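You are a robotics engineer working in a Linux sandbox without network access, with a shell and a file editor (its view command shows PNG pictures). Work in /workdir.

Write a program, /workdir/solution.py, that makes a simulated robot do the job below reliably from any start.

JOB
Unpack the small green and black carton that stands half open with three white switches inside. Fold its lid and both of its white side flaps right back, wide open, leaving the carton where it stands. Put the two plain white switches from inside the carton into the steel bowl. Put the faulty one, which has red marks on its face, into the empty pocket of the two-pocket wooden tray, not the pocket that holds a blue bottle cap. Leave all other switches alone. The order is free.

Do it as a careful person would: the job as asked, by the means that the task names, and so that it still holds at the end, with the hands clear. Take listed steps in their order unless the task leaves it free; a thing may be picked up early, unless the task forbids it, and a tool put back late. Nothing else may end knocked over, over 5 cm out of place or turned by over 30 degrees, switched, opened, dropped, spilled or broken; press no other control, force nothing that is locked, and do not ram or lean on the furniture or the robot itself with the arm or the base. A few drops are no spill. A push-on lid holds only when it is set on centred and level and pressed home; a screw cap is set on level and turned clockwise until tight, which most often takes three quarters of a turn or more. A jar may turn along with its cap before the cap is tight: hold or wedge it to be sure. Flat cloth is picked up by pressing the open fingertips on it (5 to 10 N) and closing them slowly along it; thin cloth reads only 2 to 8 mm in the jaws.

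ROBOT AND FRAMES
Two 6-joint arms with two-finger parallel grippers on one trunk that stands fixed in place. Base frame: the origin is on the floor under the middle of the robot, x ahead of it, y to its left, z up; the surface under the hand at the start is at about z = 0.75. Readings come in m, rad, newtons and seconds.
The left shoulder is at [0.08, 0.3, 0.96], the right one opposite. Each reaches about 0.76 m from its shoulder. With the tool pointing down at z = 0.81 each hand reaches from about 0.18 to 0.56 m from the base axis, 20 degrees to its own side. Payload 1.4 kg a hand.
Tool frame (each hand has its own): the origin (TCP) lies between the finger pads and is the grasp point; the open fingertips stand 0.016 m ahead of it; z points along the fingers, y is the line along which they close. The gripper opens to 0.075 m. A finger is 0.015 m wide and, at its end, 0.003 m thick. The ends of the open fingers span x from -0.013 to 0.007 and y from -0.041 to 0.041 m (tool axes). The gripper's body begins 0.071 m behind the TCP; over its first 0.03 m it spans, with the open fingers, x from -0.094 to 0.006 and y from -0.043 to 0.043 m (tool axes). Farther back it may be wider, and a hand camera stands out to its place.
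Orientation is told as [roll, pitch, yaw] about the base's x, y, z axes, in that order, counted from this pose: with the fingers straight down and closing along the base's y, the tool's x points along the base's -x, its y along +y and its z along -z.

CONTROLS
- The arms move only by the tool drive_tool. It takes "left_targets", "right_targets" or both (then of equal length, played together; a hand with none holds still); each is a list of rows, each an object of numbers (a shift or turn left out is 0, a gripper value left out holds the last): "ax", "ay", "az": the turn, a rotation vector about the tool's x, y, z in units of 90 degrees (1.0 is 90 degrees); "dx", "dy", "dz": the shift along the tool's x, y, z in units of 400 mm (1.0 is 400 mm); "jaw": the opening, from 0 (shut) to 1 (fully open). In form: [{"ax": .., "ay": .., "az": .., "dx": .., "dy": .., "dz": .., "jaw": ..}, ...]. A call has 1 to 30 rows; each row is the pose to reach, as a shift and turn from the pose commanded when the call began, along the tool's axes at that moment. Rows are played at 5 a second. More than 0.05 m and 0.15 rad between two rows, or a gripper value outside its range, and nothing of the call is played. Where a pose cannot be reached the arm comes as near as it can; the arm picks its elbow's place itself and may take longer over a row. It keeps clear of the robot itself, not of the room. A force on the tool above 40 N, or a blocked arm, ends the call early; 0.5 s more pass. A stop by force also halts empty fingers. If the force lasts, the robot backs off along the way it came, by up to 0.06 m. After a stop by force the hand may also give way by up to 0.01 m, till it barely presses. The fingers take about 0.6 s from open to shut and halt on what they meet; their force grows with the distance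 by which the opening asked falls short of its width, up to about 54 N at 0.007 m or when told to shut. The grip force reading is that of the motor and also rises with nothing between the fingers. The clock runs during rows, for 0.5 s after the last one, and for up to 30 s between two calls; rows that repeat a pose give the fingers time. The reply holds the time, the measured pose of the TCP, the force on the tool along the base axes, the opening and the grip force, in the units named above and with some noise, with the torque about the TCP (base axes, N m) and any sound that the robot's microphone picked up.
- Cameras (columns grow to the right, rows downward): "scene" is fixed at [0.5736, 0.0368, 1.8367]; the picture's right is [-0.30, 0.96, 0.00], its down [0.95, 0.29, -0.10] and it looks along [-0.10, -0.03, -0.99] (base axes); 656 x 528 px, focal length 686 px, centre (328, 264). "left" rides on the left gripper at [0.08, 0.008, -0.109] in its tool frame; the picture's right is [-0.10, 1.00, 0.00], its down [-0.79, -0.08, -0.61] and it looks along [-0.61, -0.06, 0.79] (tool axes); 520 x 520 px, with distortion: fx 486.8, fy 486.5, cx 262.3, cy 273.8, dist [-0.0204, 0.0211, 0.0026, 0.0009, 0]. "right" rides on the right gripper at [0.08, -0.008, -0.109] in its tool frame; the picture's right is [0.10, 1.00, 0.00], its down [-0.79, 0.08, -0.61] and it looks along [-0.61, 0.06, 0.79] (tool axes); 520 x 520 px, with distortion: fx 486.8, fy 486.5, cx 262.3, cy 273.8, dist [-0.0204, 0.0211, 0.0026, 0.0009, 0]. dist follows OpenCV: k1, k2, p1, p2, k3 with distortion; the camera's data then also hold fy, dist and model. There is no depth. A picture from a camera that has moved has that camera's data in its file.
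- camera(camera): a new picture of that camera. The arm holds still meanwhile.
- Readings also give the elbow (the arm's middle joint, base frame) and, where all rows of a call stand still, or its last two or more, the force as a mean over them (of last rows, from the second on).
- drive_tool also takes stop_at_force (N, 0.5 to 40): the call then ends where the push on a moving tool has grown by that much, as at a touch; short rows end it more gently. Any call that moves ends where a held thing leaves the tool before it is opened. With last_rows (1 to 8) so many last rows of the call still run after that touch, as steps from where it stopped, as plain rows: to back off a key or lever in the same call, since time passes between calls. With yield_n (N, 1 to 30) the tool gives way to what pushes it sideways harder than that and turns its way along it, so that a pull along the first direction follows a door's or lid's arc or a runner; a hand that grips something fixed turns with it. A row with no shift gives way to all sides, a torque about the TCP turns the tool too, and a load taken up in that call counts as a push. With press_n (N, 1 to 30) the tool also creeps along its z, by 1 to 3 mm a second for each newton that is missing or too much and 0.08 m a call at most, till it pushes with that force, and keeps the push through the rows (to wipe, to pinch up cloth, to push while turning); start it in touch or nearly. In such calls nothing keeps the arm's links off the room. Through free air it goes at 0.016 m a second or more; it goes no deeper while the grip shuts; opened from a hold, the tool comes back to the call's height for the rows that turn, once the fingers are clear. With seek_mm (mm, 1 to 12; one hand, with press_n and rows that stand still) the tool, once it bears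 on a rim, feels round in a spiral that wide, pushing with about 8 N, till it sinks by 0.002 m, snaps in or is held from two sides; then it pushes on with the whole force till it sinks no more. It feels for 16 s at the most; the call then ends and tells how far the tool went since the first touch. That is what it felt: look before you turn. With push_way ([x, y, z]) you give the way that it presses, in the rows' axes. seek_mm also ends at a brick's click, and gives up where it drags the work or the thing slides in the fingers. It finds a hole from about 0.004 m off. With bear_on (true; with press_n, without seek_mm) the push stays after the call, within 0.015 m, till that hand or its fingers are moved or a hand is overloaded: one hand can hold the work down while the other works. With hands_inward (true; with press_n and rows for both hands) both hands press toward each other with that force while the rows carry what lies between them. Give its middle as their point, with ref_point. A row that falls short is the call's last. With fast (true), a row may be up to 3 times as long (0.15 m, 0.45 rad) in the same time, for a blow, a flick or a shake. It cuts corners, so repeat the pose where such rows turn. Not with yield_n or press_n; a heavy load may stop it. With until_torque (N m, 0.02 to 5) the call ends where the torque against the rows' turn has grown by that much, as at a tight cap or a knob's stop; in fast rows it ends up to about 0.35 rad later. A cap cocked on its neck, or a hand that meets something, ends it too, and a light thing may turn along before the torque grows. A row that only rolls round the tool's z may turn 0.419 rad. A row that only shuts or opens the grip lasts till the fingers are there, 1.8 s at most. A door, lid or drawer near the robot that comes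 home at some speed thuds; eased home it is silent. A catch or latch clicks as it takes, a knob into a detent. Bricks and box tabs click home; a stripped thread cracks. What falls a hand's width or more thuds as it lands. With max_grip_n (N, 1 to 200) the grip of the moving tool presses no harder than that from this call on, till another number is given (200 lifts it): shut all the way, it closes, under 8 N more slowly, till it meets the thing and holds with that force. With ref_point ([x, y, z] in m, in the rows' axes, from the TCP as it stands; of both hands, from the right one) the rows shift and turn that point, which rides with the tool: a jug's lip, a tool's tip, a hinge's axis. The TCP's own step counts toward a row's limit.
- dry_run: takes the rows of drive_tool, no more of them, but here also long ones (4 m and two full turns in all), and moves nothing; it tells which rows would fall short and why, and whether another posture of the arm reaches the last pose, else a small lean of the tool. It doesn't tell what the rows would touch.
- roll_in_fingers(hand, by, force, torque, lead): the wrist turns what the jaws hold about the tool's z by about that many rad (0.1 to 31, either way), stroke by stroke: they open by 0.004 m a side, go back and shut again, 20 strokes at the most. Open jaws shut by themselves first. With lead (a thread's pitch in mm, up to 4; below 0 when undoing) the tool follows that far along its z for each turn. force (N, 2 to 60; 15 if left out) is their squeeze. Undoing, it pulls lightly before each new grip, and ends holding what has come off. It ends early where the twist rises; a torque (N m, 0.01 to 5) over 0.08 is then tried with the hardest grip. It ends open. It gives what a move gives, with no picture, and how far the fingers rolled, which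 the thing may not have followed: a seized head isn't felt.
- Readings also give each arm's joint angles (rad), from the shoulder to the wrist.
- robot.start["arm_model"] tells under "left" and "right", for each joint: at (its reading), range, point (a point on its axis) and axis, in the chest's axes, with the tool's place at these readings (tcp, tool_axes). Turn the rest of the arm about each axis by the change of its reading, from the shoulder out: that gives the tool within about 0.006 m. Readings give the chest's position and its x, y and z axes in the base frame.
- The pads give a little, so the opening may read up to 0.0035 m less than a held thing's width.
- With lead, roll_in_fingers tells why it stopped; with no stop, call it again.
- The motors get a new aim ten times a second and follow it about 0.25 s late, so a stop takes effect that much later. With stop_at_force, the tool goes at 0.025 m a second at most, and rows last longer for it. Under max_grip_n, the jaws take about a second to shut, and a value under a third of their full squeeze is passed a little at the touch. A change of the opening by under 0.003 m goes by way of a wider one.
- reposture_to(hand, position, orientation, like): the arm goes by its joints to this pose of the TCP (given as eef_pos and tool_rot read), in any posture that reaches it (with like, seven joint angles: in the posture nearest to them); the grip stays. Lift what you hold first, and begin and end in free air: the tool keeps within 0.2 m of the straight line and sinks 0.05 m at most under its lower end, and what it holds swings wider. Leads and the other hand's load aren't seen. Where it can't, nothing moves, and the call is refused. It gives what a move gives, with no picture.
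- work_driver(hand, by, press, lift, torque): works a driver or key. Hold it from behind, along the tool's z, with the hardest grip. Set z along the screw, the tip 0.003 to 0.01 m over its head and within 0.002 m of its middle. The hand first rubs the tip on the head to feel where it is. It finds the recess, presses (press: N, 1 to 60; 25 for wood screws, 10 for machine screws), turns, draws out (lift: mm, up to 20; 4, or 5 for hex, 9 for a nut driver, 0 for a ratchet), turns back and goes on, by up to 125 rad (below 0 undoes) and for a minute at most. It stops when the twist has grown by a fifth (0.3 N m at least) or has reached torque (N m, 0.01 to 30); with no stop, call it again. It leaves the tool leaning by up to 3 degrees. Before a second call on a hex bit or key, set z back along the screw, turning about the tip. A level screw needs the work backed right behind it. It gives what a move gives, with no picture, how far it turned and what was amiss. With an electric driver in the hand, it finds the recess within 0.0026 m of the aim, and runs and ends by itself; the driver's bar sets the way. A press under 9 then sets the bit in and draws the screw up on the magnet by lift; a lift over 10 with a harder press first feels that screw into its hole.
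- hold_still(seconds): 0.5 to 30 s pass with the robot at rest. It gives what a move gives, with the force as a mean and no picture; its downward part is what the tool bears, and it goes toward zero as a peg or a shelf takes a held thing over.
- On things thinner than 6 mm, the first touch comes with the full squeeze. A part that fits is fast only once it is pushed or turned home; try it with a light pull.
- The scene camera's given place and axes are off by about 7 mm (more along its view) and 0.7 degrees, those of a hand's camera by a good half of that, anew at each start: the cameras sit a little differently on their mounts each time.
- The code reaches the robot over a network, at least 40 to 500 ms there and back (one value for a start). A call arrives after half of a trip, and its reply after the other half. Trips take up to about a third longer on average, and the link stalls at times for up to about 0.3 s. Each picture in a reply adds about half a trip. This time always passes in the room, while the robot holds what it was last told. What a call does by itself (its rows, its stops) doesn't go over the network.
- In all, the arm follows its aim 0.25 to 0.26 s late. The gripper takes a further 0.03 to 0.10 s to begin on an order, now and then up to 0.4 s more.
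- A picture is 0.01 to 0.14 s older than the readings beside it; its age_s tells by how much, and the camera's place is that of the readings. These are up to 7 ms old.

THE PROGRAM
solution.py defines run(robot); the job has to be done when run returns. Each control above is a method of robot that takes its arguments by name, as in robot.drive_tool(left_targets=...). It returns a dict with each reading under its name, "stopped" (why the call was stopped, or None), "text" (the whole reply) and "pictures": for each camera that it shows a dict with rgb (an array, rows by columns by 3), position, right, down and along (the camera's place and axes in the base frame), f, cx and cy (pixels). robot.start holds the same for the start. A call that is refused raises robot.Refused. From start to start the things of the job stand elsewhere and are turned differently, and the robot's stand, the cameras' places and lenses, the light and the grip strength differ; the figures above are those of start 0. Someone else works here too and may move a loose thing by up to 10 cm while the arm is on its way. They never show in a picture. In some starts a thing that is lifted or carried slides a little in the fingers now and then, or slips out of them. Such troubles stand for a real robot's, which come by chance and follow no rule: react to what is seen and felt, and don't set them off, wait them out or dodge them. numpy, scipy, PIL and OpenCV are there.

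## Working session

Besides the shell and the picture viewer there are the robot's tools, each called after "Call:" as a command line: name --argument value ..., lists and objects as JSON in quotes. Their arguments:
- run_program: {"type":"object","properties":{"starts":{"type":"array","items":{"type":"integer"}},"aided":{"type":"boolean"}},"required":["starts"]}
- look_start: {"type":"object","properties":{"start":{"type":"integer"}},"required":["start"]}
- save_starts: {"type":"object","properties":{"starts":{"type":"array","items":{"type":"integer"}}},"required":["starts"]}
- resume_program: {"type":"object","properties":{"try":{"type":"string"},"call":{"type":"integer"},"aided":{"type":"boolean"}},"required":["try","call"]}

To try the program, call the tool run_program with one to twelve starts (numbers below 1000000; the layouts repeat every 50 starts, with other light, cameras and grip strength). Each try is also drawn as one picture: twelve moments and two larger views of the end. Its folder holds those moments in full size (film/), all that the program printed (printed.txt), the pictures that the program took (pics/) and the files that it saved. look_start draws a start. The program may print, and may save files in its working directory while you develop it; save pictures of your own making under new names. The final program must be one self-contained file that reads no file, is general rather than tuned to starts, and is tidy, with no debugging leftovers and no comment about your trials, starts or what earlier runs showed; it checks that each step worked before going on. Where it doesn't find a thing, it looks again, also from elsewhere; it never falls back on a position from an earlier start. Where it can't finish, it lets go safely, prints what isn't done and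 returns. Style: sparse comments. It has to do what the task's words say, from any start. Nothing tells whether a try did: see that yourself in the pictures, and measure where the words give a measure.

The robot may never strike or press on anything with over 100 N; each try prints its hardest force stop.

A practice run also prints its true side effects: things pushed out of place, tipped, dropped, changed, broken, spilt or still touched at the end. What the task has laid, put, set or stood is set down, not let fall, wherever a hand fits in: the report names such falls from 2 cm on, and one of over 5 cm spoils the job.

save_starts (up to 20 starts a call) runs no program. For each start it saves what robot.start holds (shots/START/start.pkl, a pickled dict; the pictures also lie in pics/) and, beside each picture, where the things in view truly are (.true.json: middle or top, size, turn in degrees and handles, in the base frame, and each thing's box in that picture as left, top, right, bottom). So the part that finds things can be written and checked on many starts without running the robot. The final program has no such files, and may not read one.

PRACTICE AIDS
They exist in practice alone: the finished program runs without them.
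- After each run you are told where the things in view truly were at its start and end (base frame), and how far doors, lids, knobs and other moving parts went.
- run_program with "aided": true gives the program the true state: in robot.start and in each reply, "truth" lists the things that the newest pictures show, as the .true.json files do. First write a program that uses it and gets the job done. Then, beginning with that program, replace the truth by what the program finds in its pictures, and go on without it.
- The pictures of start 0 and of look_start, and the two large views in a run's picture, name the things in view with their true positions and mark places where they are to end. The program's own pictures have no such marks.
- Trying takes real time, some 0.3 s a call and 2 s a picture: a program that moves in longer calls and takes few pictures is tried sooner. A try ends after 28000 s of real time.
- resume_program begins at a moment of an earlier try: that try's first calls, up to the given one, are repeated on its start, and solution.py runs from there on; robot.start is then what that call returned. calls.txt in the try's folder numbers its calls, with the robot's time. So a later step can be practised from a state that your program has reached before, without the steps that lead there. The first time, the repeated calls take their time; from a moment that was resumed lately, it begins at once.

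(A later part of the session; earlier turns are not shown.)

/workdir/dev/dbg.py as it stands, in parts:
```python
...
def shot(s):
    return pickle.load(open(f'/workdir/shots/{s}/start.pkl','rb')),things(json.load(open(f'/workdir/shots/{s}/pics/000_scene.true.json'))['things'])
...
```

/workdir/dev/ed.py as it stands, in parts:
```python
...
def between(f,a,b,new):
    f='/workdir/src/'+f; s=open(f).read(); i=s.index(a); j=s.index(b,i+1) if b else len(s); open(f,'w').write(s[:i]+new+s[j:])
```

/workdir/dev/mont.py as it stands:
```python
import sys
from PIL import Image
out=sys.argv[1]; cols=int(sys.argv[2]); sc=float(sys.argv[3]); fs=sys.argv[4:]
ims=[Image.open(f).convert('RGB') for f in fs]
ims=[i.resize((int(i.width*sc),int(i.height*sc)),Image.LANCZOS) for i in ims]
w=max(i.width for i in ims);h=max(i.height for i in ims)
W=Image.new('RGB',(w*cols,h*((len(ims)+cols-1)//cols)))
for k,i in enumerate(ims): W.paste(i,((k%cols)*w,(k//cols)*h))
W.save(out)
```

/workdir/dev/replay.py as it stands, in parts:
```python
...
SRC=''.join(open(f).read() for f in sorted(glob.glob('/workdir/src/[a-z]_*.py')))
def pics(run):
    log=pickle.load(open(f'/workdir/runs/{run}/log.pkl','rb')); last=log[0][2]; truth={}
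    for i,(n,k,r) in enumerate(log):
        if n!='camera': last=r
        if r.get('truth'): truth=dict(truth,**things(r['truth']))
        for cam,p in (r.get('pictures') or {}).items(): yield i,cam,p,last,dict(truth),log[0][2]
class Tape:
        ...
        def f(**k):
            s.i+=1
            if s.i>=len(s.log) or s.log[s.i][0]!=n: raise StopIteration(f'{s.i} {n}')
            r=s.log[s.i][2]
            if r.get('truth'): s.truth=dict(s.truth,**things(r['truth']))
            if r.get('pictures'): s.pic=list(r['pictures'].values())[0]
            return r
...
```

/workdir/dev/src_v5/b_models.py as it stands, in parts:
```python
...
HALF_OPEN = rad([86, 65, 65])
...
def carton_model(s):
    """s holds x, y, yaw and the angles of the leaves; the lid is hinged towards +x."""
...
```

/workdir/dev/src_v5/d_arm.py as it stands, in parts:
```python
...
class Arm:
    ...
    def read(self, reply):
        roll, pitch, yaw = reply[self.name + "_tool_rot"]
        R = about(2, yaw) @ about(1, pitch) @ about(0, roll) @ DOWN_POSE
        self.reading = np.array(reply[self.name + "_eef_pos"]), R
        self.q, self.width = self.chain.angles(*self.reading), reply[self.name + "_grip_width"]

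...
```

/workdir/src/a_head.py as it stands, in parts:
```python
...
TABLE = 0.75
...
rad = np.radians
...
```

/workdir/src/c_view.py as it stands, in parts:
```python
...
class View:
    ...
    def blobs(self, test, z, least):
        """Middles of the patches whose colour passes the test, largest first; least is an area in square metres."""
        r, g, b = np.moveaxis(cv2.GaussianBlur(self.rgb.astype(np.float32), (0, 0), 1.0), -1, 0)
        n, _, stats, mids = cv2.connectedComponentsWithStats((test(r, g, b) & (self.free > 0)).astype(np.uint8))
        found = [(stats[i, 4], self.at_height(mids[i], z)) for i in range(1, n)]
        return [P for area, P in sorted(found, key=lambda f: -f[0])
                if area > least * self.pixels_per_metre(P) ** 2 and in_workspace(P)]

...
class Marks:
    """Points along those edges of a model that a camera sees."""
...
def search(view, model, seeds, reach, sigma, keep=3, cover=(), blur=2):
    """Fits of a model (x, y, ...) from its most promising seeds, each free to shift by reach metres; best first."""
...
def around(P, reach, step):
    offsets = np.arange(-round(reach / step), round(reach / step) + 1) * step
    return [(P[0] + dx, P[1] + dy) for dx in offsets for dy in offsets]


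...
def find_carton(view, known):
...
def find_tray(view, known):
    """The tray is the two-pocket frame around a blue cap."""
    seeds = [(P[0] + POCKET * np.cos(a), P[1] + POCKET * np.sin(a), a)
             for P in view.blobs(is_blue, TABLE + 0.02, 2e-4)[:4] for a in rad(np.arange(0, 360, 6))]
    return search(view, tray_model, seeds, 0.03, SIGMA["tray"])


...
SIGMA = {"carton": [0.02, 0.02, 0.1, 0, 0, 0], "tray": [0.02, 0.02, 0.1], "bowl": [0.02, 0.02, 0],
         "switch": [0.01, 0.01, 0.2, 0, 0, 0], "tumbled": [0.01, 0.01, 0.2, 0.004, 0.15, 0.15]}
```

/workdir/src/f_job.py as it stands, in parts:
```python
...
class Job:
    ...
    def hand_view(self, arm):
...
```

```bash
cd /workdir && cat src/d_arm.py src/e_plan.py; cat dev/t28.py dev/tail.py dev/tail_blind.py
```

```text
# ---------------------------------------------------------------- arms

FRICTION = rad([0.1, 0.55, 0.35, 0.3, 0.25, 0.2])
# Joint offsets, the shift between the scene camera's world and the robot's, and the shift of the hand camera.
ERROR_SIGMA = np.r_[rad([1.3, 1.3, 1.3, 1.5, 1.5, 3.0]), 0.015, 0.015, 0.002, 0.0015, 0.0015, 0.0015]


class Chain:
    """Closed-form kinematics over the angles yaw, upper arm, elbow, wrist, side and roll."""

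    def __init__(self, model, chest):
        pt, axes = np.array(model["point"]) + chest, np.array(model["axis"])
        R, tcp = square(np.array(model["tool_axes"]).T), np.array(model["tcp"]) + chest
        wrist = pt[6] + axes[6] * ((pt[5] - pt[6]) @ axes[6])
        self.base = pt[0, :2]
        self.shoulder = np.array([np.linalg.norm(pt[1, :2] - self.base), pt[1, 2]])
        self.links = np.linalg.norm([pt[3] - pt[1], pt[4] - pt[3], wrist - pt[4]], axis=1)
        self.wrist = R.T @ (wrist - tcp)
        q = self.angles(tcp, R)
        side = np.array([-np.sin(q[0]), np.cos(q[0]), 0])
        used = [0, 1, 3, 4, 5, 6]
        sign = np.sign((axes[used] * [UP, -side, side, side, np.cross(R[:, 2], side), R[:, 2]]).sum(1))
        room = np.array(model["range"])[used] - np.array(model["at"])[used, None]
        self.limits = np.sort(q[:, None] + sign[:, None] * room, axis=1)
        self.limits[2, 0] = rad(8)

    def angles(self, p, R):
        l1, l2, l3 = self.links
        w = p + R @ self.wrist
        d, a = w[..., :2] - self.base, R[..., 2]
        yaw = np.arctan2(d[..., 1], d[..., 0])
        c, s = np.cos(yaw), np.sin(yaw)
        side = np.arcsin(np.clip(a[..., 1] * c - a[..., 0] * s, -1, 1))
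        pitch = np.arctan2(-a[..., 2], a[..., 0] * c + a[..., 1] * s)
        r = np.linalg.norm(d, axis=-1) - self.shoulder[0] - l3 * np.cos(pitch)
        z = w[..., 2] - self.shoulder[1] + l3 * np.sin(pitch)
        elbow = np.arccos(np.clip((r * r + z * z - l1 * l1 - l2 * l2) / (2 * l1 * l2), -1, 1))
        upper = np.arctan2(z, r) + np.arctan2(l2 * np.sin(elbow), l1 + l2 * np.cos(elbow))
        x0 = -np.stack([np.sin(pitch) * c, np.sin(pitch) * s, np.cos(pitch)], -1)
        roll = np.arctan2((np.cross(x0, R[..., 0]) * a).sum(-1), (x0 * R[..., 0]).sum(-1))
        return np.stack([yaw, upper, elbow, pitch + upper - elbow, side, roll], -1)

    def joints(self, q):
        """Shoulder, elbow and the two points of the wrist."""
        slopes = np.cumsum(q[..., 1:4] * [1, -1, -1], -1)
        steps = np.stack([np.cos(slopes), np.sin(slopes)], -1) * self.links[:, None]
        r, z = np.moveaxis(self.shoulder + np.cumsum(np.insert(steps, 0, 0, axis=-2), -2), -1, 0)
        return np.stack([self.base[0] + r * np.cos(q[..., :1]), self.base[1] + r * np.sin(q[..., :1]), z], -1)

    def pose(self, q):
        yaw, upper, elbow, wrist, side, roll = np.moveaxis(q, -1, 0)
        R = about(2, yaw) @ about(1, wrist - upper + elbow - np.pi / 2) @ about(0, side) @ DOWN_POSE @ about(2, roll)
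        return self.joints(q)[..., 3, :] - R @ self.wrist, R


class Arm:
    """Angles q are as the motors read them; poses are true ones, as far as the arm's errors are known."""

    def __init__(self, robot, name):
        self.robot, self.name, self.side = robot, name, 1 if name == "left" else -1
        self.chain = Chain(robot.start["arm_model"][name], np.array(robot.start["chest position"]))
        self.error, self.doubt = np.zeros(12), np.diag(ERROR_SIGMA ** 2)
        self.read(robot.start)
        self.lead, self.opening = np.zeros(6), JAW
        self.resume()

    def read(self, reply):
        roll, pitch, yaw = reply[self.name + "_tool_rot"]
        R = about(2, yaw) @ about(1, pitch) @ about(0, roll) @ DOWN_POSE
        self.reading = np.array(reply[self.name + "_eef_pos"]), R
        self.q, self.width = self.chain.angles(*self.reading), reply[self.name + "_grip_width"]

    def pose(self, q=None, error=None):
        error = self.error if error is None else error
        p, R = self.chain.pose((self.q if q is None else q) + error[:6])
        return p + error[6:9], R

    def camera(self, mount, error):
        p, R = self.pose(error=error)
        return p + R @ (mount[0] + error[9:]), R @ mount[1]

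    def angles(self, p, R):
        return self.chain.angles(p - self.error[6:9], R) - self.error[:6]

    def room(self, q):
        """How far the angles are from the joints' limits and from the stretched arm."""
        return np.minimum(q - self.chain.limits[:, 0], self.chain.limits[:, 1] - q).min(-1)

    def raised(self, q, height, slant=0.0):
        """The hand higher up, drawn back by slant, and tilted so much more that it stays within reach."""
        p, R = self.pose(q)
        height = np.asarray(height, float)[..., None]
        across = np.stack([np.sin(q[..., 0]), -np.cos(q[..., 0]), 0 * q[..., 0]], -1)
        return self.angles(p + height * (UP - slant * R[..., 2] * [1, 1, 0]), rot(1.3 * height * across) @ R)

    def send(self, qs):
        p, R = self.chain.pose(qs)
        for i in range(0, len(qs), 30):
            p0, R0 = self.sent
            steps = np.c_[(p[i:i + 30] - p0) @ R0 / 0.4, rvec(R0.T @ R[i:i + 30]) / (np.pi / 2)].tolist()
            rows = [dict(zip(("dx", "dy", "dz", "ax", "ay", "az"), step), jaw=float(self.opening / JAW)) for step in steps]
            try:
                reply = self.robot.drive_tool(**{self.name + "_targets": rows})
            except self.robot.Refused as refusal:
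                self.goal = self.chain.angles(*self.sent) - self.lead
                raise Retry(f"the {self.name} arm refused a move: {refusal}") from None
            self.read(reply)
            self.sent = p[i + len(rows) - 1], R[i + len(rows) - 1]
            if reply["stopped"] or "out of reach" in reply["text"]:
                self.lead = np.zeros(6)
                self.resume()
                self.in_step = False
                raise Retry(f"the {self.name} arm was stopped: {reply['stopped'] or 'out of reach'}")

    def resume(self):
        """Takes the readings for the command, which isn't known after a stop; this is exact only in free air."""
        self.goal, self.sent, self.in_step = self.q, self.chain.pose(self.q + self.lead), True

    def between(self, vias, pace):
        """Angles from via to via, in steps of at most pace metres."""
        path = [vias[0]]
        for a, b in zip(vias, vias[1:]):
            p, R = self.chain.pose(span(a, b, 9))
            turn = np.linalg.norm(rvec(np.swapaxes(R[:-1], 1, 2) @ R[1:]), axis=1).max()
            longest = max(np.linalg.norm(np.diff(p, axis=0), axis=1).max() / pace, turn / min(6 * pace, 0.11))
            path += list(span(a, b, int(8 * longest) + 2)[1:])

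    def follow(self, vias, pace=0.03):
        """Each joint is led by its friction in the way that it turns."""
        path = self.between([self.goal, *vias], pace)
        path = np.r_[path[:-1], path[-1] + np.outer([0.4, 0.1, 0, 0], path[-2] - path[-1])]
        aims = []
        for q, step in zip(path[1:], np.diff(path, axis=0)):
            self.lead = np.clip(self.lead + 4 * step, -FRICTION, FRICTION)
            aims.append(q + self.lead)
        self.goal = path[-1]
        self.send(np.array(aims))

    def miss(self):
        return self.pose(self.goal)[0] - self.pose()[0]

    def settle(self, most):
        """Works off what friction left of the way, by those joints first that needn't turn back."""
        miss = self.miss()
        if not 0.002 < np.linalg.norm(miss) < most:
            return
        J = (self.pose(self.q + 1e-4 * np.eye(6))[0] - self.pose()[0]).T * 1e4
        weight = np.ones(6)
        for _ in range(2):
            step = weight * (J.T @ np.linalg.solve((J * weight) @ J.T + 0.002 * np.eye(3), miss))
            weight = np.where(step * self.lead < 0, 0.15, 1.0)
        back = (step * self.lead < 0) & (np.abs(step) * np.linalg.norm(J, axis=0) > 0.001)
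        self.lead = np.where(back, np.sign(step) * FRICTION, self.lead + step)
        self.send(np.array([self.goal + self.lead] * 2))

    def jaws(self, opening):
        self.opening = opening
        self.send(np.array([self.goal + self.lead] * 3))


# ---------------------------------------------------------------- planning

FAR = 0.03
TIP = np.array([0.001, 0.0, 0.016])
CAMERA = np.array([0.08, 0.0, -0.109])
GRASP_OPENING = 0.0085
RELEASE_OPENING = 0.004
HEIGHTS = np.linspace(0, 0.08, 17)


class Room:
    """Obstacles: flat plates with half their thickness, round things by their profile, and the ground's height."""

    def __init__(self, plates, rounds=(), ground=lambda P: TABLE):
        self.plates, self.rounds, self.ground = list(plates), list(rounds), ground
        planes = []
        for q, half in self.plates:
            n = np.cross(q[2] - q[0], q[3] - q[1])
            normals = np.r_[np.cross(np.roll(q, -1, 0) - q, n), [n]]
            normals /= np.linalg.norm(normals, axis=1)[:, None]
            planes.append(np.c_[normals, (normals * q[[0, 1, 2, 3, 0]]).sum(1)])
        self.planes = np.float32(planes)
        self.corners = np.reshape([P for q, _ in self.plates for P in q if P[2] > TABLE + 0.012], (-1, 3))

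    def distance(self, P, reach):
        out = np.full(len(P), reach, np.float32)
        x, y, z = np.float32(P.T).copy()

        def near(lo, hi):
            lo, hi = np.float32(lo - reach), np.float32(hi + reach)
            return np.flatnonzero((z < hi[2]) & (x > lo[0]) & (x < hi[0]) & (y > lo[1]) & (y < hi[1]))

        for (q, half), planes in zip(self.plates, self.planes):
            k = near(q.min(0) - half, q.max(0) + half)
            d = planes[:, :3] @ [x[k], y[k], z[k]] - planes[:, 3:]
            beside, off = d[:4].max(0), np.abs(d[4]) - half
            gap = np.hypot(np.maximum(beside, 0), np.maximum(off, 0)) + np.minimum(np.maximum(beside, off), 0)
            out[k] = np.minimum(out[k], gap)
        for s, profile in self.rounds:
            wide, top = np.max(profile, axis=0)
            k = near(np.r_[s[:2] - wide, 0], np.r_[s[:2] + wide, TABLE + top])
            r, h = np.hypot(x[k] - np.float32(s[0]), y[k] - np.float32(s[1])), z[k] - TABLE
            for (r0, h0), (r1, h1) in zip(profile, profile[1:]):
                t = np.clip(((r - r0) * (r1 - r0) + (h - h0) * (h1 - h0)) / ((r1 - r0) ** 2 + (h1 - h0) ** 2), 0, 1)
                out[k] = np.minimum(out[k], np.hypot(r - r0 - t * (r1 - r0), h - h0 - t * (h1 - h0)))
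        return out

    def clearance(self, p, R, balls):
        """Bare points, such as the fingertips, may come close to the ground."""
        P = p[..., None, :] + balls[:, :3] @ np.swapaxes(R, -1, -2)
        gap = self.distance(P.reshape(-1, 3), FAR + balls[:, 3].max()).reshape(P.shape[:-1])
        if balls[:, 3].any():
            gap = np.minimum(gap, P[..., 2] - self.ground(P))
        return np.minimum((gap - balls[:, 3]).min(-1), FAR)

    def hand_clearance(self, p, R, width):
        poking = finger_distance((self.corners - p[..., None, :]) @ R, width).min(-1, initial=FAR)
        return np.minimum.reduce([poking, self.clearance(p, R, finger_balls(width)), self.clearance(p, R, body_balls(width))])


def switch_plates(s):
    p, R = switch_frame(s)
    return [(p + rect(x, y, (low + high) / 2) @ R.T, (high - low) / 2) for x, y, low, high in (PLATE, BODY, ROCKER)]


def strain(arm, q):
    """A nearly stretched arm is imprecise, and the joints have their limits."""
    return (np.maximum(rad(34) - q[..., 2], 0) / rad(5)) ** 2 + (np.maximum(0.12 - arm.room(q), 0) / 0.01) ** 2


def crowding(gaps, wanted):
    return ((np.maximum(wanted - gaps, 0) / 0.0017) ** 2 + np.maximum(0.002 - gaps, 0) / 0.0002).sum(0)


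def heading_to(arm, P):
    return np.arctan2(P[1] - arm.chain.base[1], P[0] - arm.chain.base[0])


def easy_tilt(arm, P):
    """The least tilt at which the arm reaches the place with ease."""
    tilts = rad(np.arange(0, 90, 2))
    q = arm.angles(np.array([P[0], P[1], TABLE + 0.02]), facing(heading_to(arm, P), tilts))
    return tilts[np.argmin(strain(arm, q) + tilts * 20)]


class Plan:
    """The best way within the bounds, found by evolution, or the best one near an earlier plan.

    ways(*x) gives the angles and the cost of candidates, gaps(angles, *x) their clearances, which takes longer.
    """

    def __init__(self, arm, bounds, ways, gaps, wanted, least, earlier=None):
        low, high = np.transpose(bounds)
        X = earlier.x[None] if earlier else rng.uniform(low, high, (12000, len(low)))
        best = []
        for spread in (0.02, 0.01, 0.005, 0) if earlier else (0.12, 0.08, 0.05, 0.03, 0.02, 0.01, 0):
            q, cost = ways(*X.T)
            order = np.argsort(cost)[:1800]
            for k in np.split(order, range(150, len(order), 150)):
                if len(best) == 15 and cost[k[0]] > best[-1][0]:
                    break
                gap = np.atleast_2d(gaps(q[k], *X[k].T))
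                best = sorted([*best, *zip(cost[k] + crowding(gap, wanted), gap.min(0), X[k], q[k])], key=lambda b: b[0])[:15]
            X = np.array([b[2] for b in best])[rng.integers(len(best), size=450)]
            X = np.clip(X + rng.normal(size=X.shape) * spread * (high - low), low, high)
        self.arm, (self.cost, self.gap, self.x, self.q) = arm, best[0]
        self.safe = self.gap > least and arm.room(self.q).min() > 0.06


def plan_view(arm, room, hold, P, distance, lowest):
    """A pose from which the hand camera looks down steeply at P, past the fingers and what they hold."""
    def ways(heading, tilt, off, far):
        R = facing(heading_to(arm, P) + heading, tilt)
        p = P - turned(R, CAMERA + (distance * far)[:, None] * np.c_[-np.sin(off), 0 * off, np.cos(off)])
        q = arm.angles(p, R)
        cost = ((tilt + off - rad(34)) / rad(7)) ** 2 + ((heading + heading_to(arm, P) / 2) / rad(12)) ** 2
        cost += ((off - rad(20 if hold else 26)) / rad(4)) ** 2 + ((far - 1) / 0.2) ** 2
        return q, cost + strain(arm, q) + (np.maximum(lowest - p[:, 2], 0) / 0.003) ** 2

    bounds = [rad([-30, 30]), rad([8, 60]), rad([18, 35]), (1, 1.4)]
    return Plan(arm, bounds, ways, lambda q, *x: room.hand_clearance(*arm.pose(q), JAW), FAR, 0.015)


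def upright(y):
    x = np.cross(y, UP) / np.linalg.norm(y[:2])
    return np.c_[x, y, np.cross(x, y)]


def plan_grasp(arm, room, s, axis, ideal_tilt, earlier=None):
    """The fingers close on the switch's ends (axis 0) or sides (axis 1), so never on its rocker."""
    centre, lying = switch_frame(s)
    axes = upright(lying[:, axis])
    width = min(2 * (PLATE[axis] + GRASP_OPENING), JAW)
    plate = (rect(*PLATE[:2], 0.007) @ lying.T @ axes)[:, 0]
    between = span((0, -width / 2, 0.01, 0), (0, width / 2, 0.01, 0), 60)

    def ways(tilt, lean, twist, along, aside, flip):
        R = axes @ about(2, np.pi * np.round(flip) + twist) @ about(0, lean) @ facing(0.0, tilt)
        depth = -0.003 + np.abs(np.sin(lean)) * width / 2 + 0.006 * np.sin(tilt)
        q = arm.angles(centre + np.c_[plate.mean() + along, aside, depth] @ axes.T - R @ TIP, R)
        middle = along * (1 - 2 * np.round(flip)) - 0.008 * np.tan(tilt)
        cost = (lean / rad(5)) ** 2 + (twist / rad(5)) ** 2 + (middle / 0.007) ** 2 + ((tilt - ideal_tilt) / rad(8)) ** 2
        return q, cost + strain(arm, q) + (aside / 0.005) ** 2 + 10 * (axis == 0)

    def gaps(q, tilt, lean, twist, along, aside, flip):
        gap = room.hand_clearance(*arm.pose(arm.raised(q[:, None], HEIGHTS[::4])), width).min(1)
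        pinching = room.clearance(*arm.pose(q), between) < 0
        return np.where(pinching, -0.01, gap), GRASP_OPENING - np.abs(aside) - 0.012 * np.abs(np.sin(twist))

    reach = 0.3 * np.ptp(plate) + 0.001
    bounds = [rad([0, 66]), rad([-15, 15]), rad([-14, 14]), (-reach, reach), (-0.007, 0.007), (0, 1)]
    plan = Plan(arm, bounds, ways, gaps, 0.008, 0.001, earlier)
    plan.axis, plan.width, plan.way = axis, width, arm.raised(plan.q, HEIGHTS)
    # So far above the plan the higher finger still catches the plate.
    plan.slack = np.clip(0.009 - abs(np.sin(plan.x[1])) * (width / 2 + PLATE[axis]), 0.003, 0.006)
    return plan


class Hold:
    """A gripped switch: p and R place it in the tool's frame, rest is how it lay in the axes R."""

    def __init__(self, s, grasp, p, R, width, faulty):
        centre, lying = switch_frame(s)
        axes = upright(lying[:, grasp.axis] * np.sign(lying[:, grasp.axis] @ R[:, 1]))
        up = axes[:, 2] @ R * [1, 0, 1]
        up /= np.linalg.norm(up)
        self.p, self.R = R.T @ (centre - p) * [1, 0, 1], np.c_[np.cross([0, 1, 0], up), [0, 1, 0], up]
        self.rest, self.grasp, self.width, self.faulty = axes.T @ lying, grasp, width, faulty
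        self.hitches = 0
        self.points = switch_points() @ self.rest.T
        self.balls = np.c_[self.points @ self.R.T + self.p, np.zeros(len(self.points))]

    def fits(self, width):
        return width > 0.6 * self.width


def plan_place(arm, room, hold, middle, reach, ground, spare=0.0, earlier=None):
    """Sets the held switch down on the ground within reach of middle; spare aside of it leaves room for a second one."""
    rest = ground(middle) - hold.points[:, 2].min()
    plates, rounds = Room(room.plates), Room([], room.rounds)

    def lies(yaw, along, aside, pitch, bank, lift):
        lying = about(2, heading_to(arm, middle) + yaw) @ about(1, pitch) @ about(0, bank)
        offset = turned(about(2, heading_to(arm, middle) + yaw), np.c_[along, aside, 0 * along]) + np.r_[middle[:2], 0]
        P = offset[:, None] + hold.points @ np.swapaxes(lying, 1, 2)
        return offset + np.outer((ground(P) - P[..., 2]).max(1) + lift, UP), lying

    def ways(yaw, along, aside, pitch, bank, lift, slant):
        centre, lying = lies(yaw, along, aside, pitch, bank, lift)
        R = lying @ hold.R.T
        q = arm.angles(centre - R @ hold.p, R)
        fall = centre[:, 2] - rest
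        cost = (fall / 0.007) ** 2 + (np.maximum(fall - 0.014, 0) / 0.003) ** 2 + (pitch / rad(12)) ** 2 + (bank / rad(14)) ** 2
        cost += (along / reach) ** 2 + ((np.abs(aside) - spare) / (0.002 if spare else reach)) ** 2 + slant ** 2
        return q, cost + strain(arm, q) + (yaw / rad(60)) ** 2

    def gaps(q, *x):
        p, R = arm.pose(arm.raised(q[:, None], HEIGHTS, x[6][:, None, None]))
        gap = [room.hand_clearance(p[:, ::2], R[:, ::2], hold.width + 2 * RELEASE_OPENING),
               plates.clearance(p, R, hold.balls) + 0.001,
               rounds.clearance(p, R, hold.balls) + np.maximum(0.008 - 0.3 * HEIGHTS, 0)]
        if spare:
            p, R = p[:, ::4] - 2 * x[2][:, None, None] * R[:, :1, :, 1] * [1, 1, 0], R[:, ::4]
            twin = np.minimum(plates.hand_clearance(p, R, hold.width), plates.clearance(p, R, hold.balls))
            gap.append(np.maximum(twin, 0.1 * twin) + 0.003)
        return [g.min(1) for g in gap]

    bounds = [rad([-80, 80]), (-reach, reach), (-reach, reach), rad([-40, 25]), rad([-50, 50]), (0, 0.04), (0, 1.2)]
    plan = Plan(arm, bounds, ways, gaps, 0.008, 0.0, earlier)
    (centre,), _ = lies(*plan.x[:6, None])
    plan.fall, plan.way = centre[2] - rest, arm.raised(plan.q, HEIGHTS, plan.x[6])
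    yaw, pitch, bank = Rotation.from_matrix(about(2, heading_to(arm, middle) + plan.x[0]) @ hold.rest).as_euler("ZYX")
    plan.lie = np.array([*centre[:2], yaw, rest, pitch, bank])
    return plan


def plan_push(arm, room, carton, leaf, beyond, earlier=None):
    """Shut fingers enter beside the leaf and carry it round its hinge; room holds all but the leaf."""
    angles = np.r_[carton[leaf], np.linspace(carton[leaf], LEAF_OPEN[leaf], 9)]
    inward = np.r_[0.035, np.full(7, 0.001), 0.001 - beyond / 2, 0.001 - beyond]
    way = world(carton, leaf_point(leaf, angles, 0, 0)) - world(carton, leaf_point(leaf, angles, 0, 0, 1.0))
    corners = grid([-0.006, 0.006], [-0.003, 0.003], [0])
    leaves = [Room((world(carton, f), 0.001) for f in leaf_faces(leaf, a)) for a in angles]
    shank = np.array([b for b in finger_balls(0) if b[2] < -0.015])

    def ways(heading, tilt, roll, along, r):
        R = facing(heading_to(arm, carton) + heading, tilt, roll)[:, None]
        P = world(carton, leaf_point(leaf, angles, r[:, None], along[:, None], inward))
        ahead = (turned(np.swapaxes(R, -1, -2), way) @ corners).max(-1)
        q = arm.angles(P - ahead[..., None] * way - R @ TIP, R)
        cost = (roll / rad(60)) ** 2 + (heading / rad(30)) ** 2 + ((r - 0.07) / 0.015) ** 2 + ((along - 0.01) / 0.04) ** 2
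        return q, cost + strain(arm, q).max(1)

    def gaps(q, *x):
        p, R = arm.pose(np.concatenate([arm.raised(q[:, :1], [0.03, 0.06]), q[:, ::3]], 1))
        gap = leaves[0].hand_clearance(p[:, :3], R[:, :3], 0).min(1)
        for i in (1, 2, 3):
            gap = np.minimum(gap, leaves[3 * i].clearance(p[:, i + 2], R[:, i + 2], body_balls(0)) + 0.005)
        return room.hand_clearance(p, R, 0).min(1) - 0.004, np.minimum(gap, leaves[-1].clearance(p[:, -1], R[:, -1], shank))

    reach = [(-0.06, 0.06), (0.045, 0.07)] if leaf == LID else [(-0.01, 0.03), (0.045, 0.05)]
    return Plan(arm, [rad([-45, 45]), rad([15, 70]), rad([-90, 90]), *reach], ways, gaps, 0.012, 0.0, earlier)


"""Finding the carton in an arm's first hand picture, with nothing known."""
import sys; sys.path.insert(0,'dev')
from replay import *
exec(SRC)
for rn in sys.argv[1:]:
    rn=rn.replace('runs/',''); tape=Tape(rn); job=Job(tape); c=shot(int(rn.split('start')[1])%50)[1]['carton']; n_scene=0
    for i,cam,p,last,truth,start in pics(rn):
        n_scene+=cam=='scene' and i>0
        if cam!='scene' and n_scene:
            arm=getattr(job,cam); arm.read(last); job.robot=type('R',(),{'camera':lambda s,camera:{'pictures':{cam:p}}})(); V=job.hand_view(arm); t0=time.time()
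            F=find_carton(V,{}); print(rn,i,[(round(float(f.score),2),round(float(f.marks.share),2),((f.x-c)[:2]*1e3).round().tolist(),round(np.degrees(f.x[2]))) for f in F],f'{time.time()-t0:.1f}s'); break


# ======== development hooks
import sys, pickle, time, traceback
sys.path.insert(0, '/workdir/dev')
import dbg
_run = run
class Spy:
    def __init__(s, r): s.r = r; s.start = r.start; s.log = [('start', {}, r.start)]; s.truth = r.start.get('truth'); s.Refused = r.Refused; s.t = 0; s.last = r.start
    def __getattr__(s, n):
        def f(**k):
            r = getattr(s.r, n)(**k); s.log.append((n, k, r))
            if r.get('truth'): s.truth = r['truth']
            if n != 'camera': s.last = r
            return r
        return f
def run(robot):
    spy = Spy(robot); t0 = time.process_time(); out = open('notes.txt', 'w'); dbg.install(globals(), spy, out)
    try: _run(spy)
    finally:
        pickle.dump(spy.log, open('log.pkl', 'wb')); print('cpu', round(time.process_time() - t0))
exec(open('/workdir/dev/tail.py').read())
class Blinder(Spy):
    """Paints things out of the scene pictures."""
    def camera(s, **k):
        r = s.r.camera(**k); s.truth = r.get('truth') or s.truth
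        if k['camera'] == 'scene':
            T0 = dbg.things(s.start['truth']); T = dict(T0, **dbg.things(s.truth)); c = T0['carton']
            mode = ('bowl' if T0['bowl'][0] > .62 else 'tray') if c[1] < -.05 else ('switch' if c[1] > .015 else 'carton')
            pic = r['pictures']['scene']; v = View(pic); rgb = v.rgb.copy()
            spots = {'bowl': [(T['bowl'], .085, .03)], 'tray': [(T['tray'], .125, .03)] if 'tray' in T else [], 'carton': [(c, .21, .06)],
                     'switch': [(np.r_[t['centre'][:2], 0], .045, .015) for t in T['sw'] if abs(t['centre'][1] - c[1]) < .1]}[mode]
            for x, rr, z in spots:
                m = v.beside(world(x, ring(rr, z)), 1) == 0; rgb[m] = np.median(rgb[m], 0) if mode == 'switch' else np.median(rgb, (0, 1))
            pic['rgb'] = rgb
        s.log.append(('camera', k, r))
        return r
def run(robot):
    spy = Blinder(robot); t0 = time.process_time(); out = open('notes.txt', 'w'); dbg.install(globals(), spy, out)
    try: _run(spy)
    finally: pickle.dump(spy.log, open('log.pkl', 'wb')); print('cpu', round(time.process_time() - t0))
```

```bash
cd /workdir && cp -r src dev/src_v6 && sed -n 1,60p dev/replay.py && time python3 dev/t28.py runs/032* runs/030_start35[2-9]
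```

```text
"""Replays a logged run through the current source (same calls assumed) or just iterates its pictures."""
import sys,glob,pickle,time; sys.path.insert(0,'/workdir/dev')
from dbg import *
SRC=''.join(open(f).read() for f in sorted(glob.glob('/workdir/src/[a-z]_*.py')))
def pics(run):
    log=pickle.load(open(f'/workdir/runs/{run}/log.pkl','rb')); last=log[0][2]; truth={}
    for i,(n,k,r) in enumerate(log):
        if n!='camera': last=r
        if r.get('truth'): truth=dict(truth,**things(r['truth']))
        for cam,p in (r.get('pictures') or {}).items(): yield i,cam,p,last,dict(truth),log[0][2]
class Tape:
    class Refused(Exception): pass
    def __init__(s,run): s.log=pickle.load(open(f'/workdir/runs/{run}/log.pkl','rb')); s.i=0; s.start=s.log[0][2]; s.truth=things(s.start.get('truth') or [])
    def __getattr__(s,n):
        def f(**k):
            s.i+=1
            if s.i>=len(s.log) or s.log[s.i][0]!=n: raise StopIteration(f'{s.i} {n}')
            r=s.log[s.i][2]
            if r.get('truth'): s.truth=dict(s.truth,**things(r['truth']))
            if r.get('pictures'): s.pic=list(r['pictures'].values())[0]
            return r
        return f
032_start5010 13 [(0.34, 0.47, [142.0, -22.0], 183), (0.2, 0.21, [-146.0, -26.0], 176), (0.14, 0.24, [-145.0, 57.0], 178)] 6.2s
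032_start5012 7 [(0.49, 0.65, [-1.0, 0.0], 2), (0.33, 0.58, [-2.0, 38.0], 2), (0.28, 0.46, [101.0, 1.0], 183)] 2.9s
032_start5014 11 [(0.5, 0.5, [157.0, -23.0], 178), (0.43, 0.5, [156.0, -19.0], 181), (0.26, 0.24, [-136.0, -6.0], 176)] 5.1s
032_start5015 11 [(0.37, 0.41, [111.0, -11.0], 182), (0.34, 0.46, [110.0, 16.0], 182), (0.22, 0.4, [119.0, -13.0], 176)] 3.3s
030_start352 7 [(0.38, 0.1, [-154.0, 16.0], 179), (0.24, 0.07, [-170.0, 116.0], 97), (0.13, 0.09, [-166.0, 120.0], 89)] 6.5s
030_start353 7 [(0.48, 0.56, [142.0, -21.0], 175), (0.45, 0.16, [-153.0, 43.0], 177), (0.33, 0.53, [138.0, -29.0], 168)] 4.5s
030_start355 7 [(0.56, 0.69, [-9.0, 2.0], -1), (0.46, 0.08, [-160.0, 17.0], 178), (0.23, 0.07, [-173.0, 121.0], 95)] 5.4s
030_start356 7 [(0.42, 0.68, [-2.0, 12.0], 0), (0.35, 0.09, [-159.0, 14.0], 180), (0.28, 0.1, [-196.0, 114.0], 0)] 5.9s
030_start358 7 [(0.47, 0.12, [-154.0, 19.0], 180), (0.45, 0.55, [115.0, -0.0], 182), (0.29, 0.54, [108.0, -5.0], 177)] 5.3s
030_start359 7 [(0.48, 0.11, [-142.0, 15.0], 185), (0.14, 0.27, [-158.0, 13.0], 269), (0.1, 0.12, [-138.0, 3.0], 176)] 5.4s
real	0m53.376s
user	0m51.656s
sys	0m1.482s
```

```bash
cd /workdir && cat > dev/t29.py <<'E'
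"""Variants of the first carton search on hand pictures."""
import sys; sys.path.insert(0,'dev')
from replay import *
exec(SRC)
def fc(view):
    seeds = [(*xy, a, *HALF_OPEN) for z in (0.04,0.16) for P in view.blobs(is_green, TABLE + z, 8e-4)[:2]
                 for xy in around(P, 0.07, 0.07) for a in rad(np.arange(0, 360, 8))]
    seeds = [s for s in seeds if Marks(view, carton_model(s), spacing=20, margin=30).share>0.45]
    return len(seeds),search(view, carton_model, seeds, 0.05, SIGMA["carton"], keep=6, blur=3)
for rn in sys.argv[1:]:
    rn=rn.replace('runs/',''); tape=Tape(rn); job=Job(tape); c=shot(int(rn.split('start')[1])%50)[1]['carton']; n_scene=0
    for i,cam,p,last,truth,start in pics(rn):
        n_scene+=cam=='scene' and i>0
        if cam!='scene' and n_scene:
            arm=getattr(job,cam); arm.read(last); job.robot=type('R',(),{'camera':lambda s,camera:{'pictures':{cam:p}}})(); V=job.hand_view(arm); t0=time.time()
            print([ (((P-np.r_[c[:2],0])[:2]*1e3).round().tolist()) for z in (.04,.16) for P in V.blobs(is_green,TABLE+z,8e-4)[:2]])
            n,F=fc(V); print(rn,i,n,[(round(float(f.score),2),round(float(f.marks.share),2),((f.x-c)[:2]*1e3).round().tolist(),round(np.degrees(f.x[2]))) for f in F[:4]],f'{time.time()-t0:.1f}s'); 
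            cv2.imwrite(f'/tmp/h_{rn}.png',V.rgb[...,::-1]); break
E
time python3 dev/t29.py runs/032* runs/030_start35[2-9]; python3 dev/mont.py /tmp/m.png 5 0.6 /tmp/h_03*.png
```

```text
[[-41.0, 26.0], [383.0, -141.0], [-114.0, 80.0], [132.0, -17.0]]
032_start5010 13 1311 [(0.38, 0.66, [8.0, -24.0], 1), (0.37, 0.47, [142.0, -22.0], 184), (0.34, 0.47, [142.0, -22.0], 183), (0.33, 0.46, [143.0, -36.0], 177)] 8.9s
[[238.0, -19.0], [-62.0, 21.0], [71.0, 29.0]]
032_start5012 7 1006 [(0.49, 0.65, [-1.0, 0.0], 2), (0.49, 0.65, [-1.0, 0.0], 2), (0.4, 0.36, [98.0, 11.0], 182), (0.33, 0.58, [-2.0, 38.0], 2)] 9.1s
[[-22.0, 45.0], [403.0, -143.0], [-102.0, 90.0], [145.0, -19.0]]
032_start5014 11 1375 [(0.5, 0.5, [157.0, -23.0], 178), (0.46, 0.54, [158.0, -8.0], 178), (0.43, 0.5, [156.0, -19.0], 181), (0.33, 0.47, [150.0, -35.0], 167)] 11.9s
[[-55.0, 25.0], [317.0, -74.0], [109.0, -12.0]]
032_start5015 11 1026 [(0.48, 0.68, [7.0, 4.0], 2), (0.37, 0.41, [111.0, -11.0], 182), (0.34, 0.46, [110.0, 16.0], 182), (0.31, 0.68, [9.0, 4.0], 5)] 9.9s
[[-59.0, 39.0], [307.0, -72.0], [-120.0, 72.0], [89.0, 9.0]]
030_start352 7 1136 [(0.56, 0.7, [-3.0, -5.0], -1), (0.37, 0.44, [99.0, -9.0], 175), (0.33, 0.41, [99.0, -4.0], 176), (0.3, 0.4, [114.0, -12.0], 168)] 11.9s
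[[-42.0, 49.0], [-135.0, 99.0], [161.0, -7.0]]
030_start353 7 765 [(0.49, 0.55, [141.0, -24.0], 175), (0.48, 0.56, [142.0, -21.0], 175), (0.41, 0.57, [142.0, -15.0], 179), (0.36, 0.52, [136.0, -28.0], 168)] 9.6s
[[-65.0, 44.0], [283.0, -26.0], [-123.0, 79.0], [75.0, 38.0]]
030_start355 7 1126 [(0.57, 0.69, [-9.0, 2.0], -1), (0.56, 0.69, [-9.0, 2.0], -1), (0.34, 0.45, [83.0, -3.0], 175), (0.26, 0.5, [88.0, 4.0], 177)] 13.4s
[[-61.0, 50.0], [296.0, -33.0], [-132.0, 78.0], [68.0, 32.0]]
030_start356 7 1108 [(0.42, 0.68, [-2.0, 12.0], 0), (0.33, 0.42, [79.0, 13.0], 179), (0.21, 0.48, [77.0, 18.0], 184), (0.19, 0.42, [72.0, 9.0], 174)] 13.3s
[[-48.0, 47.0], [-132.0, 89.0], [109.0, -11.0]]
030_start358 7 747 [(0.58, 0.73, [6.0, -5.0], 0), (0.46, 0.55, [115.0, -0.0], 182), (0.45, 0.55, [115.0, -0.0], 182), (0.3, 0.53, [109.0, -5.0], 177)] 8.7s
[[-44.0, 35.0], [366.0, -86.0], [-113.0, 73.0], [118.0, 5.0]]
030_start359 7 1139 [(0.41, 0.53, [137.0, 7.0], 186), (0.4, 0.54, [131.0, 12.0], 190), (0.38, 0.54, [131.0, 12.0], 190), (0.29, 0.52, [126.0, 7.0], 186)] 11.4s
real	1m50.976s
user	1m47.621s
sys	0m1.290s
```

View /tmp/m.png

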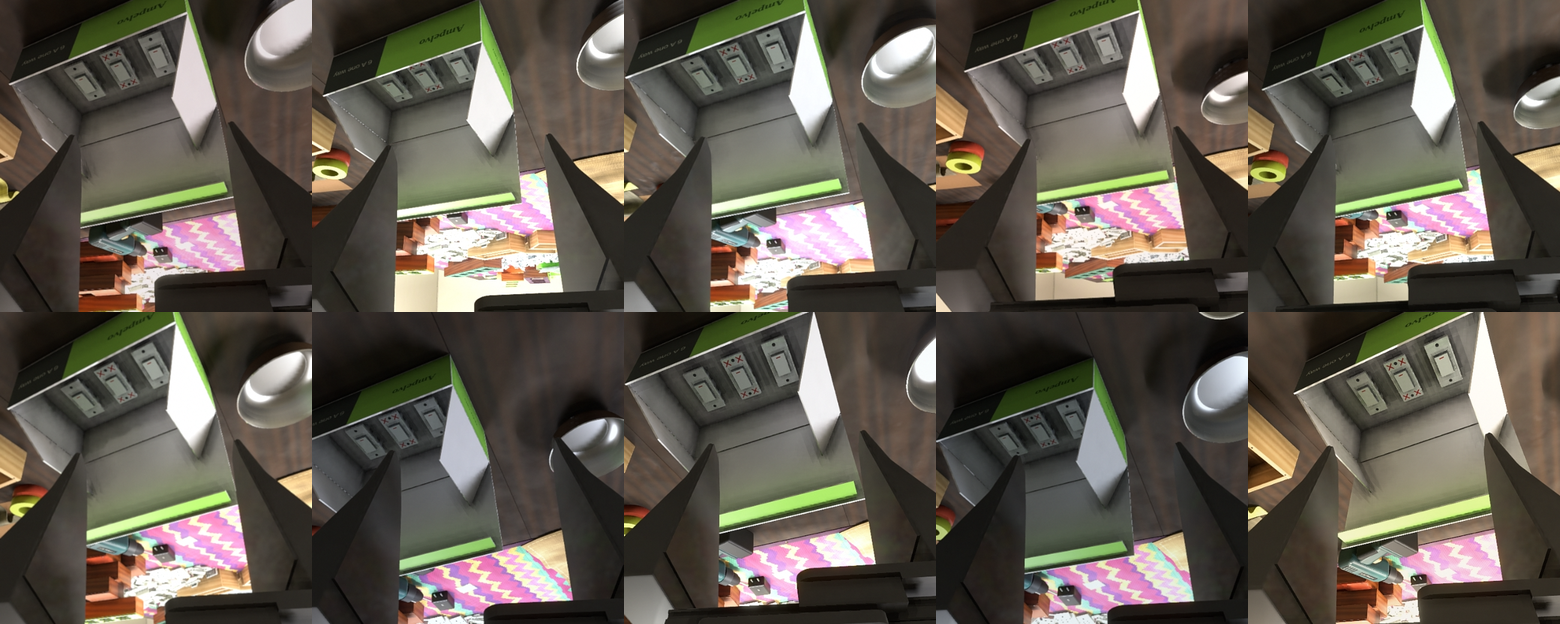

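```bash
cd /workdir && python3 - <<'E'
import sys; sys.path.insert(0,'dev')
from ed import *
between('c_view.py','def find_carton(view, known):','def find_tray(','''def find_carton(view, known):
    """The first time, most of the carton has to be in sight; its green is that of a wall or of the lid's rim."""
    last = known.get("carton")
    if last is None:
        seeds = [(*xy, a, *HALF_OPEN) for z in (0.04, 0.16) for P in view.blobs(is_green, TABLE + z, 8e-4)[:2]
                 for xy in around(P, 0.07, 0.07) for a in rad(np.arange(0, 360, 8))]
        seeds = [s for s in seeds if Marks(view, carton_model(s), spacing=20).share > 0.55]
    else:
        seeds = [(*xy, last[2] + a, *last[3:]) for xy in around(last, 0.08, 0.08) for a in rad(np.arange(-35, 36, 7))]
    fits = search(view, carton_model, seeds, 0.05, SIGMA["carton"], keep=5, blur=3)
    return [fit for fit in fits if last is not None or fit.marks.share > 0.6]


''')
E
grep -n "def find_tray" -B22 src/c_view.py | head -40; time python3 dev/t28.py runs/032* runs/030_start35[2-9]; cat dev/t20.py dev/t27.py
```

```text
211-        return (placed(*frame(t), edges)[0], carton_model(t)[1]), view.pose
212-
213-    def merit(fit):
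214-        return fit.marks.hit.sum() / (len(fit.marks.hit) + 20) + 0.1 * (abs(fit.x[0] - s[leaf]) < rad(5))
215-
216-    angles = np.arange(LEAF_OPEN[leaf], rad(15), -rad(6))
217-    return max((Fit(view, build, [a], [0.04], [6, 3, 2.5], spacing=5) for a in angles), key=merit).x[0]
218-
219-
220-def find_carton(view, known):
221-    """The first time, most of the carton has to be in sight; its green is that of a wall or of the lid's rim."""
222-    last = known.get("carton")
223-    if last is None:
224-        seeds = [(*xy, a, *HALF_OPEN) for z in (0.04, 0.16) for P in view.blobs(is_green, TABLE + z, 8e-4)[:2]
225-                 for xy in around(P, 0.07, 0.07) for a in rad(np.arange(0, 360, 8))]
226-        seeds = [s for s in seeds if Marks(view, carton_model(s), spacing=20).share > 0.55]
227-    else:
228-        seeds = [(*xy, last[2] + a, *last[3:]) for xy in around(last, 0.08, 0.08) for a in rad(np.arange(-35, 36, 7))]
229-    fits = search(view, carton_model, seeds, 0.05, SIGMA["carton"], keep=5, blur=3)
230-    return [fit for fit in fits if last is not None or fit.marks.share > 0.6]
231-
232-
233:def find_tray(view, known):
032_start5010 13 [(0.39, 0.64, [8.0, -29.0], 1), (0.36, 0.63, [8.0, -31.0], 1), (0.26, 0.63, [10.0, -32.0], -2), (0.23, 0.67, [46.0, -31.0], 1)] 6.2s
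032_start5012 7 [(0.49, 0.65, [-1.0, 0.0], 2), (0.49, 0.65, [-1.0, 0.0], 2), (0.28, 0.61, [-4.0, 4.0], 6), (0.25, 0.61, [-4.0, 2.0], 6)] 4.4s
032_start5014 11 [(0.45, 0.7, [18.0, -15.0], -2), (0.35, 0.67, [18.0, -30.0], -2), (0.28, 0.7, [43.0, -22.0], -2), (0.23, 0.7, [16.0, -14.0], 1), (0.22, 0.7, [39.0, -18.0], 354)] 5.3s
032_start5015 11 [(0.48, 0.68, [7.0, 4.0], 2), (0.36, 0.69, [9.0, 2.0], 1), (0.36, 0.69, [9.0, 2.0], 1), (0.31, 0.68, [9.0, 4.0], 5), (0.22, 0.71, [12.0, -32.0], 6)] 5.4s
030_start352 7 [(0.57, 0.7, [-3.0, -5.0], -1), (0.56, 0.7, [-3.0, -5.0], -1), (0.56, 0.7, [-3.0, -5.0], -1), (0.27, 0.72, [-0.0, -6.0], 6)] 6.7s
030_start353 7 [] 5.3s
030_start355 7 [(0.57, 0.69, [-9.0, 2.0], -1), (0.56, 0.69, [-9.0, 2.0], -1), (0.56, 0.69, [-9.0, 2.0], -1), (0.26, 0.67, [-13.0, 4.0], 354), (0.26, 0.63, [-13.0, 4.0], 354)] 6.1s
030_start356 7 [(0.42, 0.68, [-2.0, 12.0], 0), (0.4, 0.65, [-2.0, 15.0], 0), (0.19, 0.72, [5.0, 6.0], -2)] 6.6s
030_start358 7 [(0.58, 0.73, [6.0, -5.0], 0), (0.54, 0.73, [6.0, -5.0], 0)] 4.8s
030_start359 7 [(0.25, 0.76, [24.0, -7.0], 7), (0.19, 0.8, [28.0, -12.0], 16)] 6.1s
"""Finders and finger fit on saved starts."""
import sys,time,glob; sys.path.insert(0,'dev')
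from replay import *
exec(SRC)
class Rb:
    def __init__(s,d): s.start=d
    def camera(s,camera): return s.start
for n in map(int,sys.argv[1:]):
    d,T=shot(n); job=Job(Rb(d)); V=job.scene_view(); o=f'{n} med {np.median(V.grey):3.0f}'
    T['tray'][2]=0; off=None
    for k in MODEL:
        F=FINDER[k](V,{})
        if not F: o+=f' | {k} NONE'; continue
        f=F[0]; e=f.x[:3]-T[k][:3]; e[2]=(e[2]+np.pi)%(2*np.pi)-np.pi
        if off is None: off=e[:2].copy()
        bad=np.linalg.norm(e[:2]-off*(k!='carton'))>(.045 if k=='carton' else .01) or abs(e[2])>.05
        alt=max([g.score for g in F if apart(g.x,f.x)>.01]+[0])
        o+=f' | {k} {f.score:.2f}/{f.marks.share:.2f} alt {alt:.2f} {((e[:2]-off*(k!="carton"))*1e3).round().astype(int)}'+' BAD'*int(bad)
    C=find_cups(V,{k:F[0].x for k in MODEL for F in [FINDER[k](V,{})] if F},[]); o+=f' | cups {[(round(float(c.score),2),int(1e3*apart(c.x[:2]-off,T["cup"]))) for c in C] if "cup" in T else len(C)}'
    for arm in job.arms:
        view=job.tool_view(arm,d['pictures'][arm.name]); model=finger_model(arm.width)
        shift=Marks(view,model).best_shift(view,30,3)[1]; x=-view.pose[1]@np.r_[shift/view.pixels_per_metre(np.zeros(3)),0]
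        f=Fit(view,lambda x:(model,(view.pose[0]+x,view.pose[1])),x,[.004]*3,[12,10,8,6,4,3,3],prior=np.zeros(3),spacing=4)
        o+=f' | {f.score:.2f} {(f.x*1e3).round().astype(int)}'
    print(o,flush=True)
import sys; sys.path.insert(0,'dev')
from replay import *
exec(SRC)
class Rb:
    def __init__(s,d): s.start=d
    def camera(s,camera): return s.start
for n in map(int,sys.argv[2:]):
    d,T=shot(n); job=Job(Rb(d)); V=job.scene_view(); k=sys.argv[1]
    print(n,[(round(float(f.score),2),round(float(f.marks.share),2),((f.x-T['carton'][:len(f.x)])[:2]*1e3).round().tolist(),round(np.degrees(f.x[2]))) for f in FINDER[k](V,{})])
real	0m59.894s
user	0m58.191s
sys	0m1.536s
```

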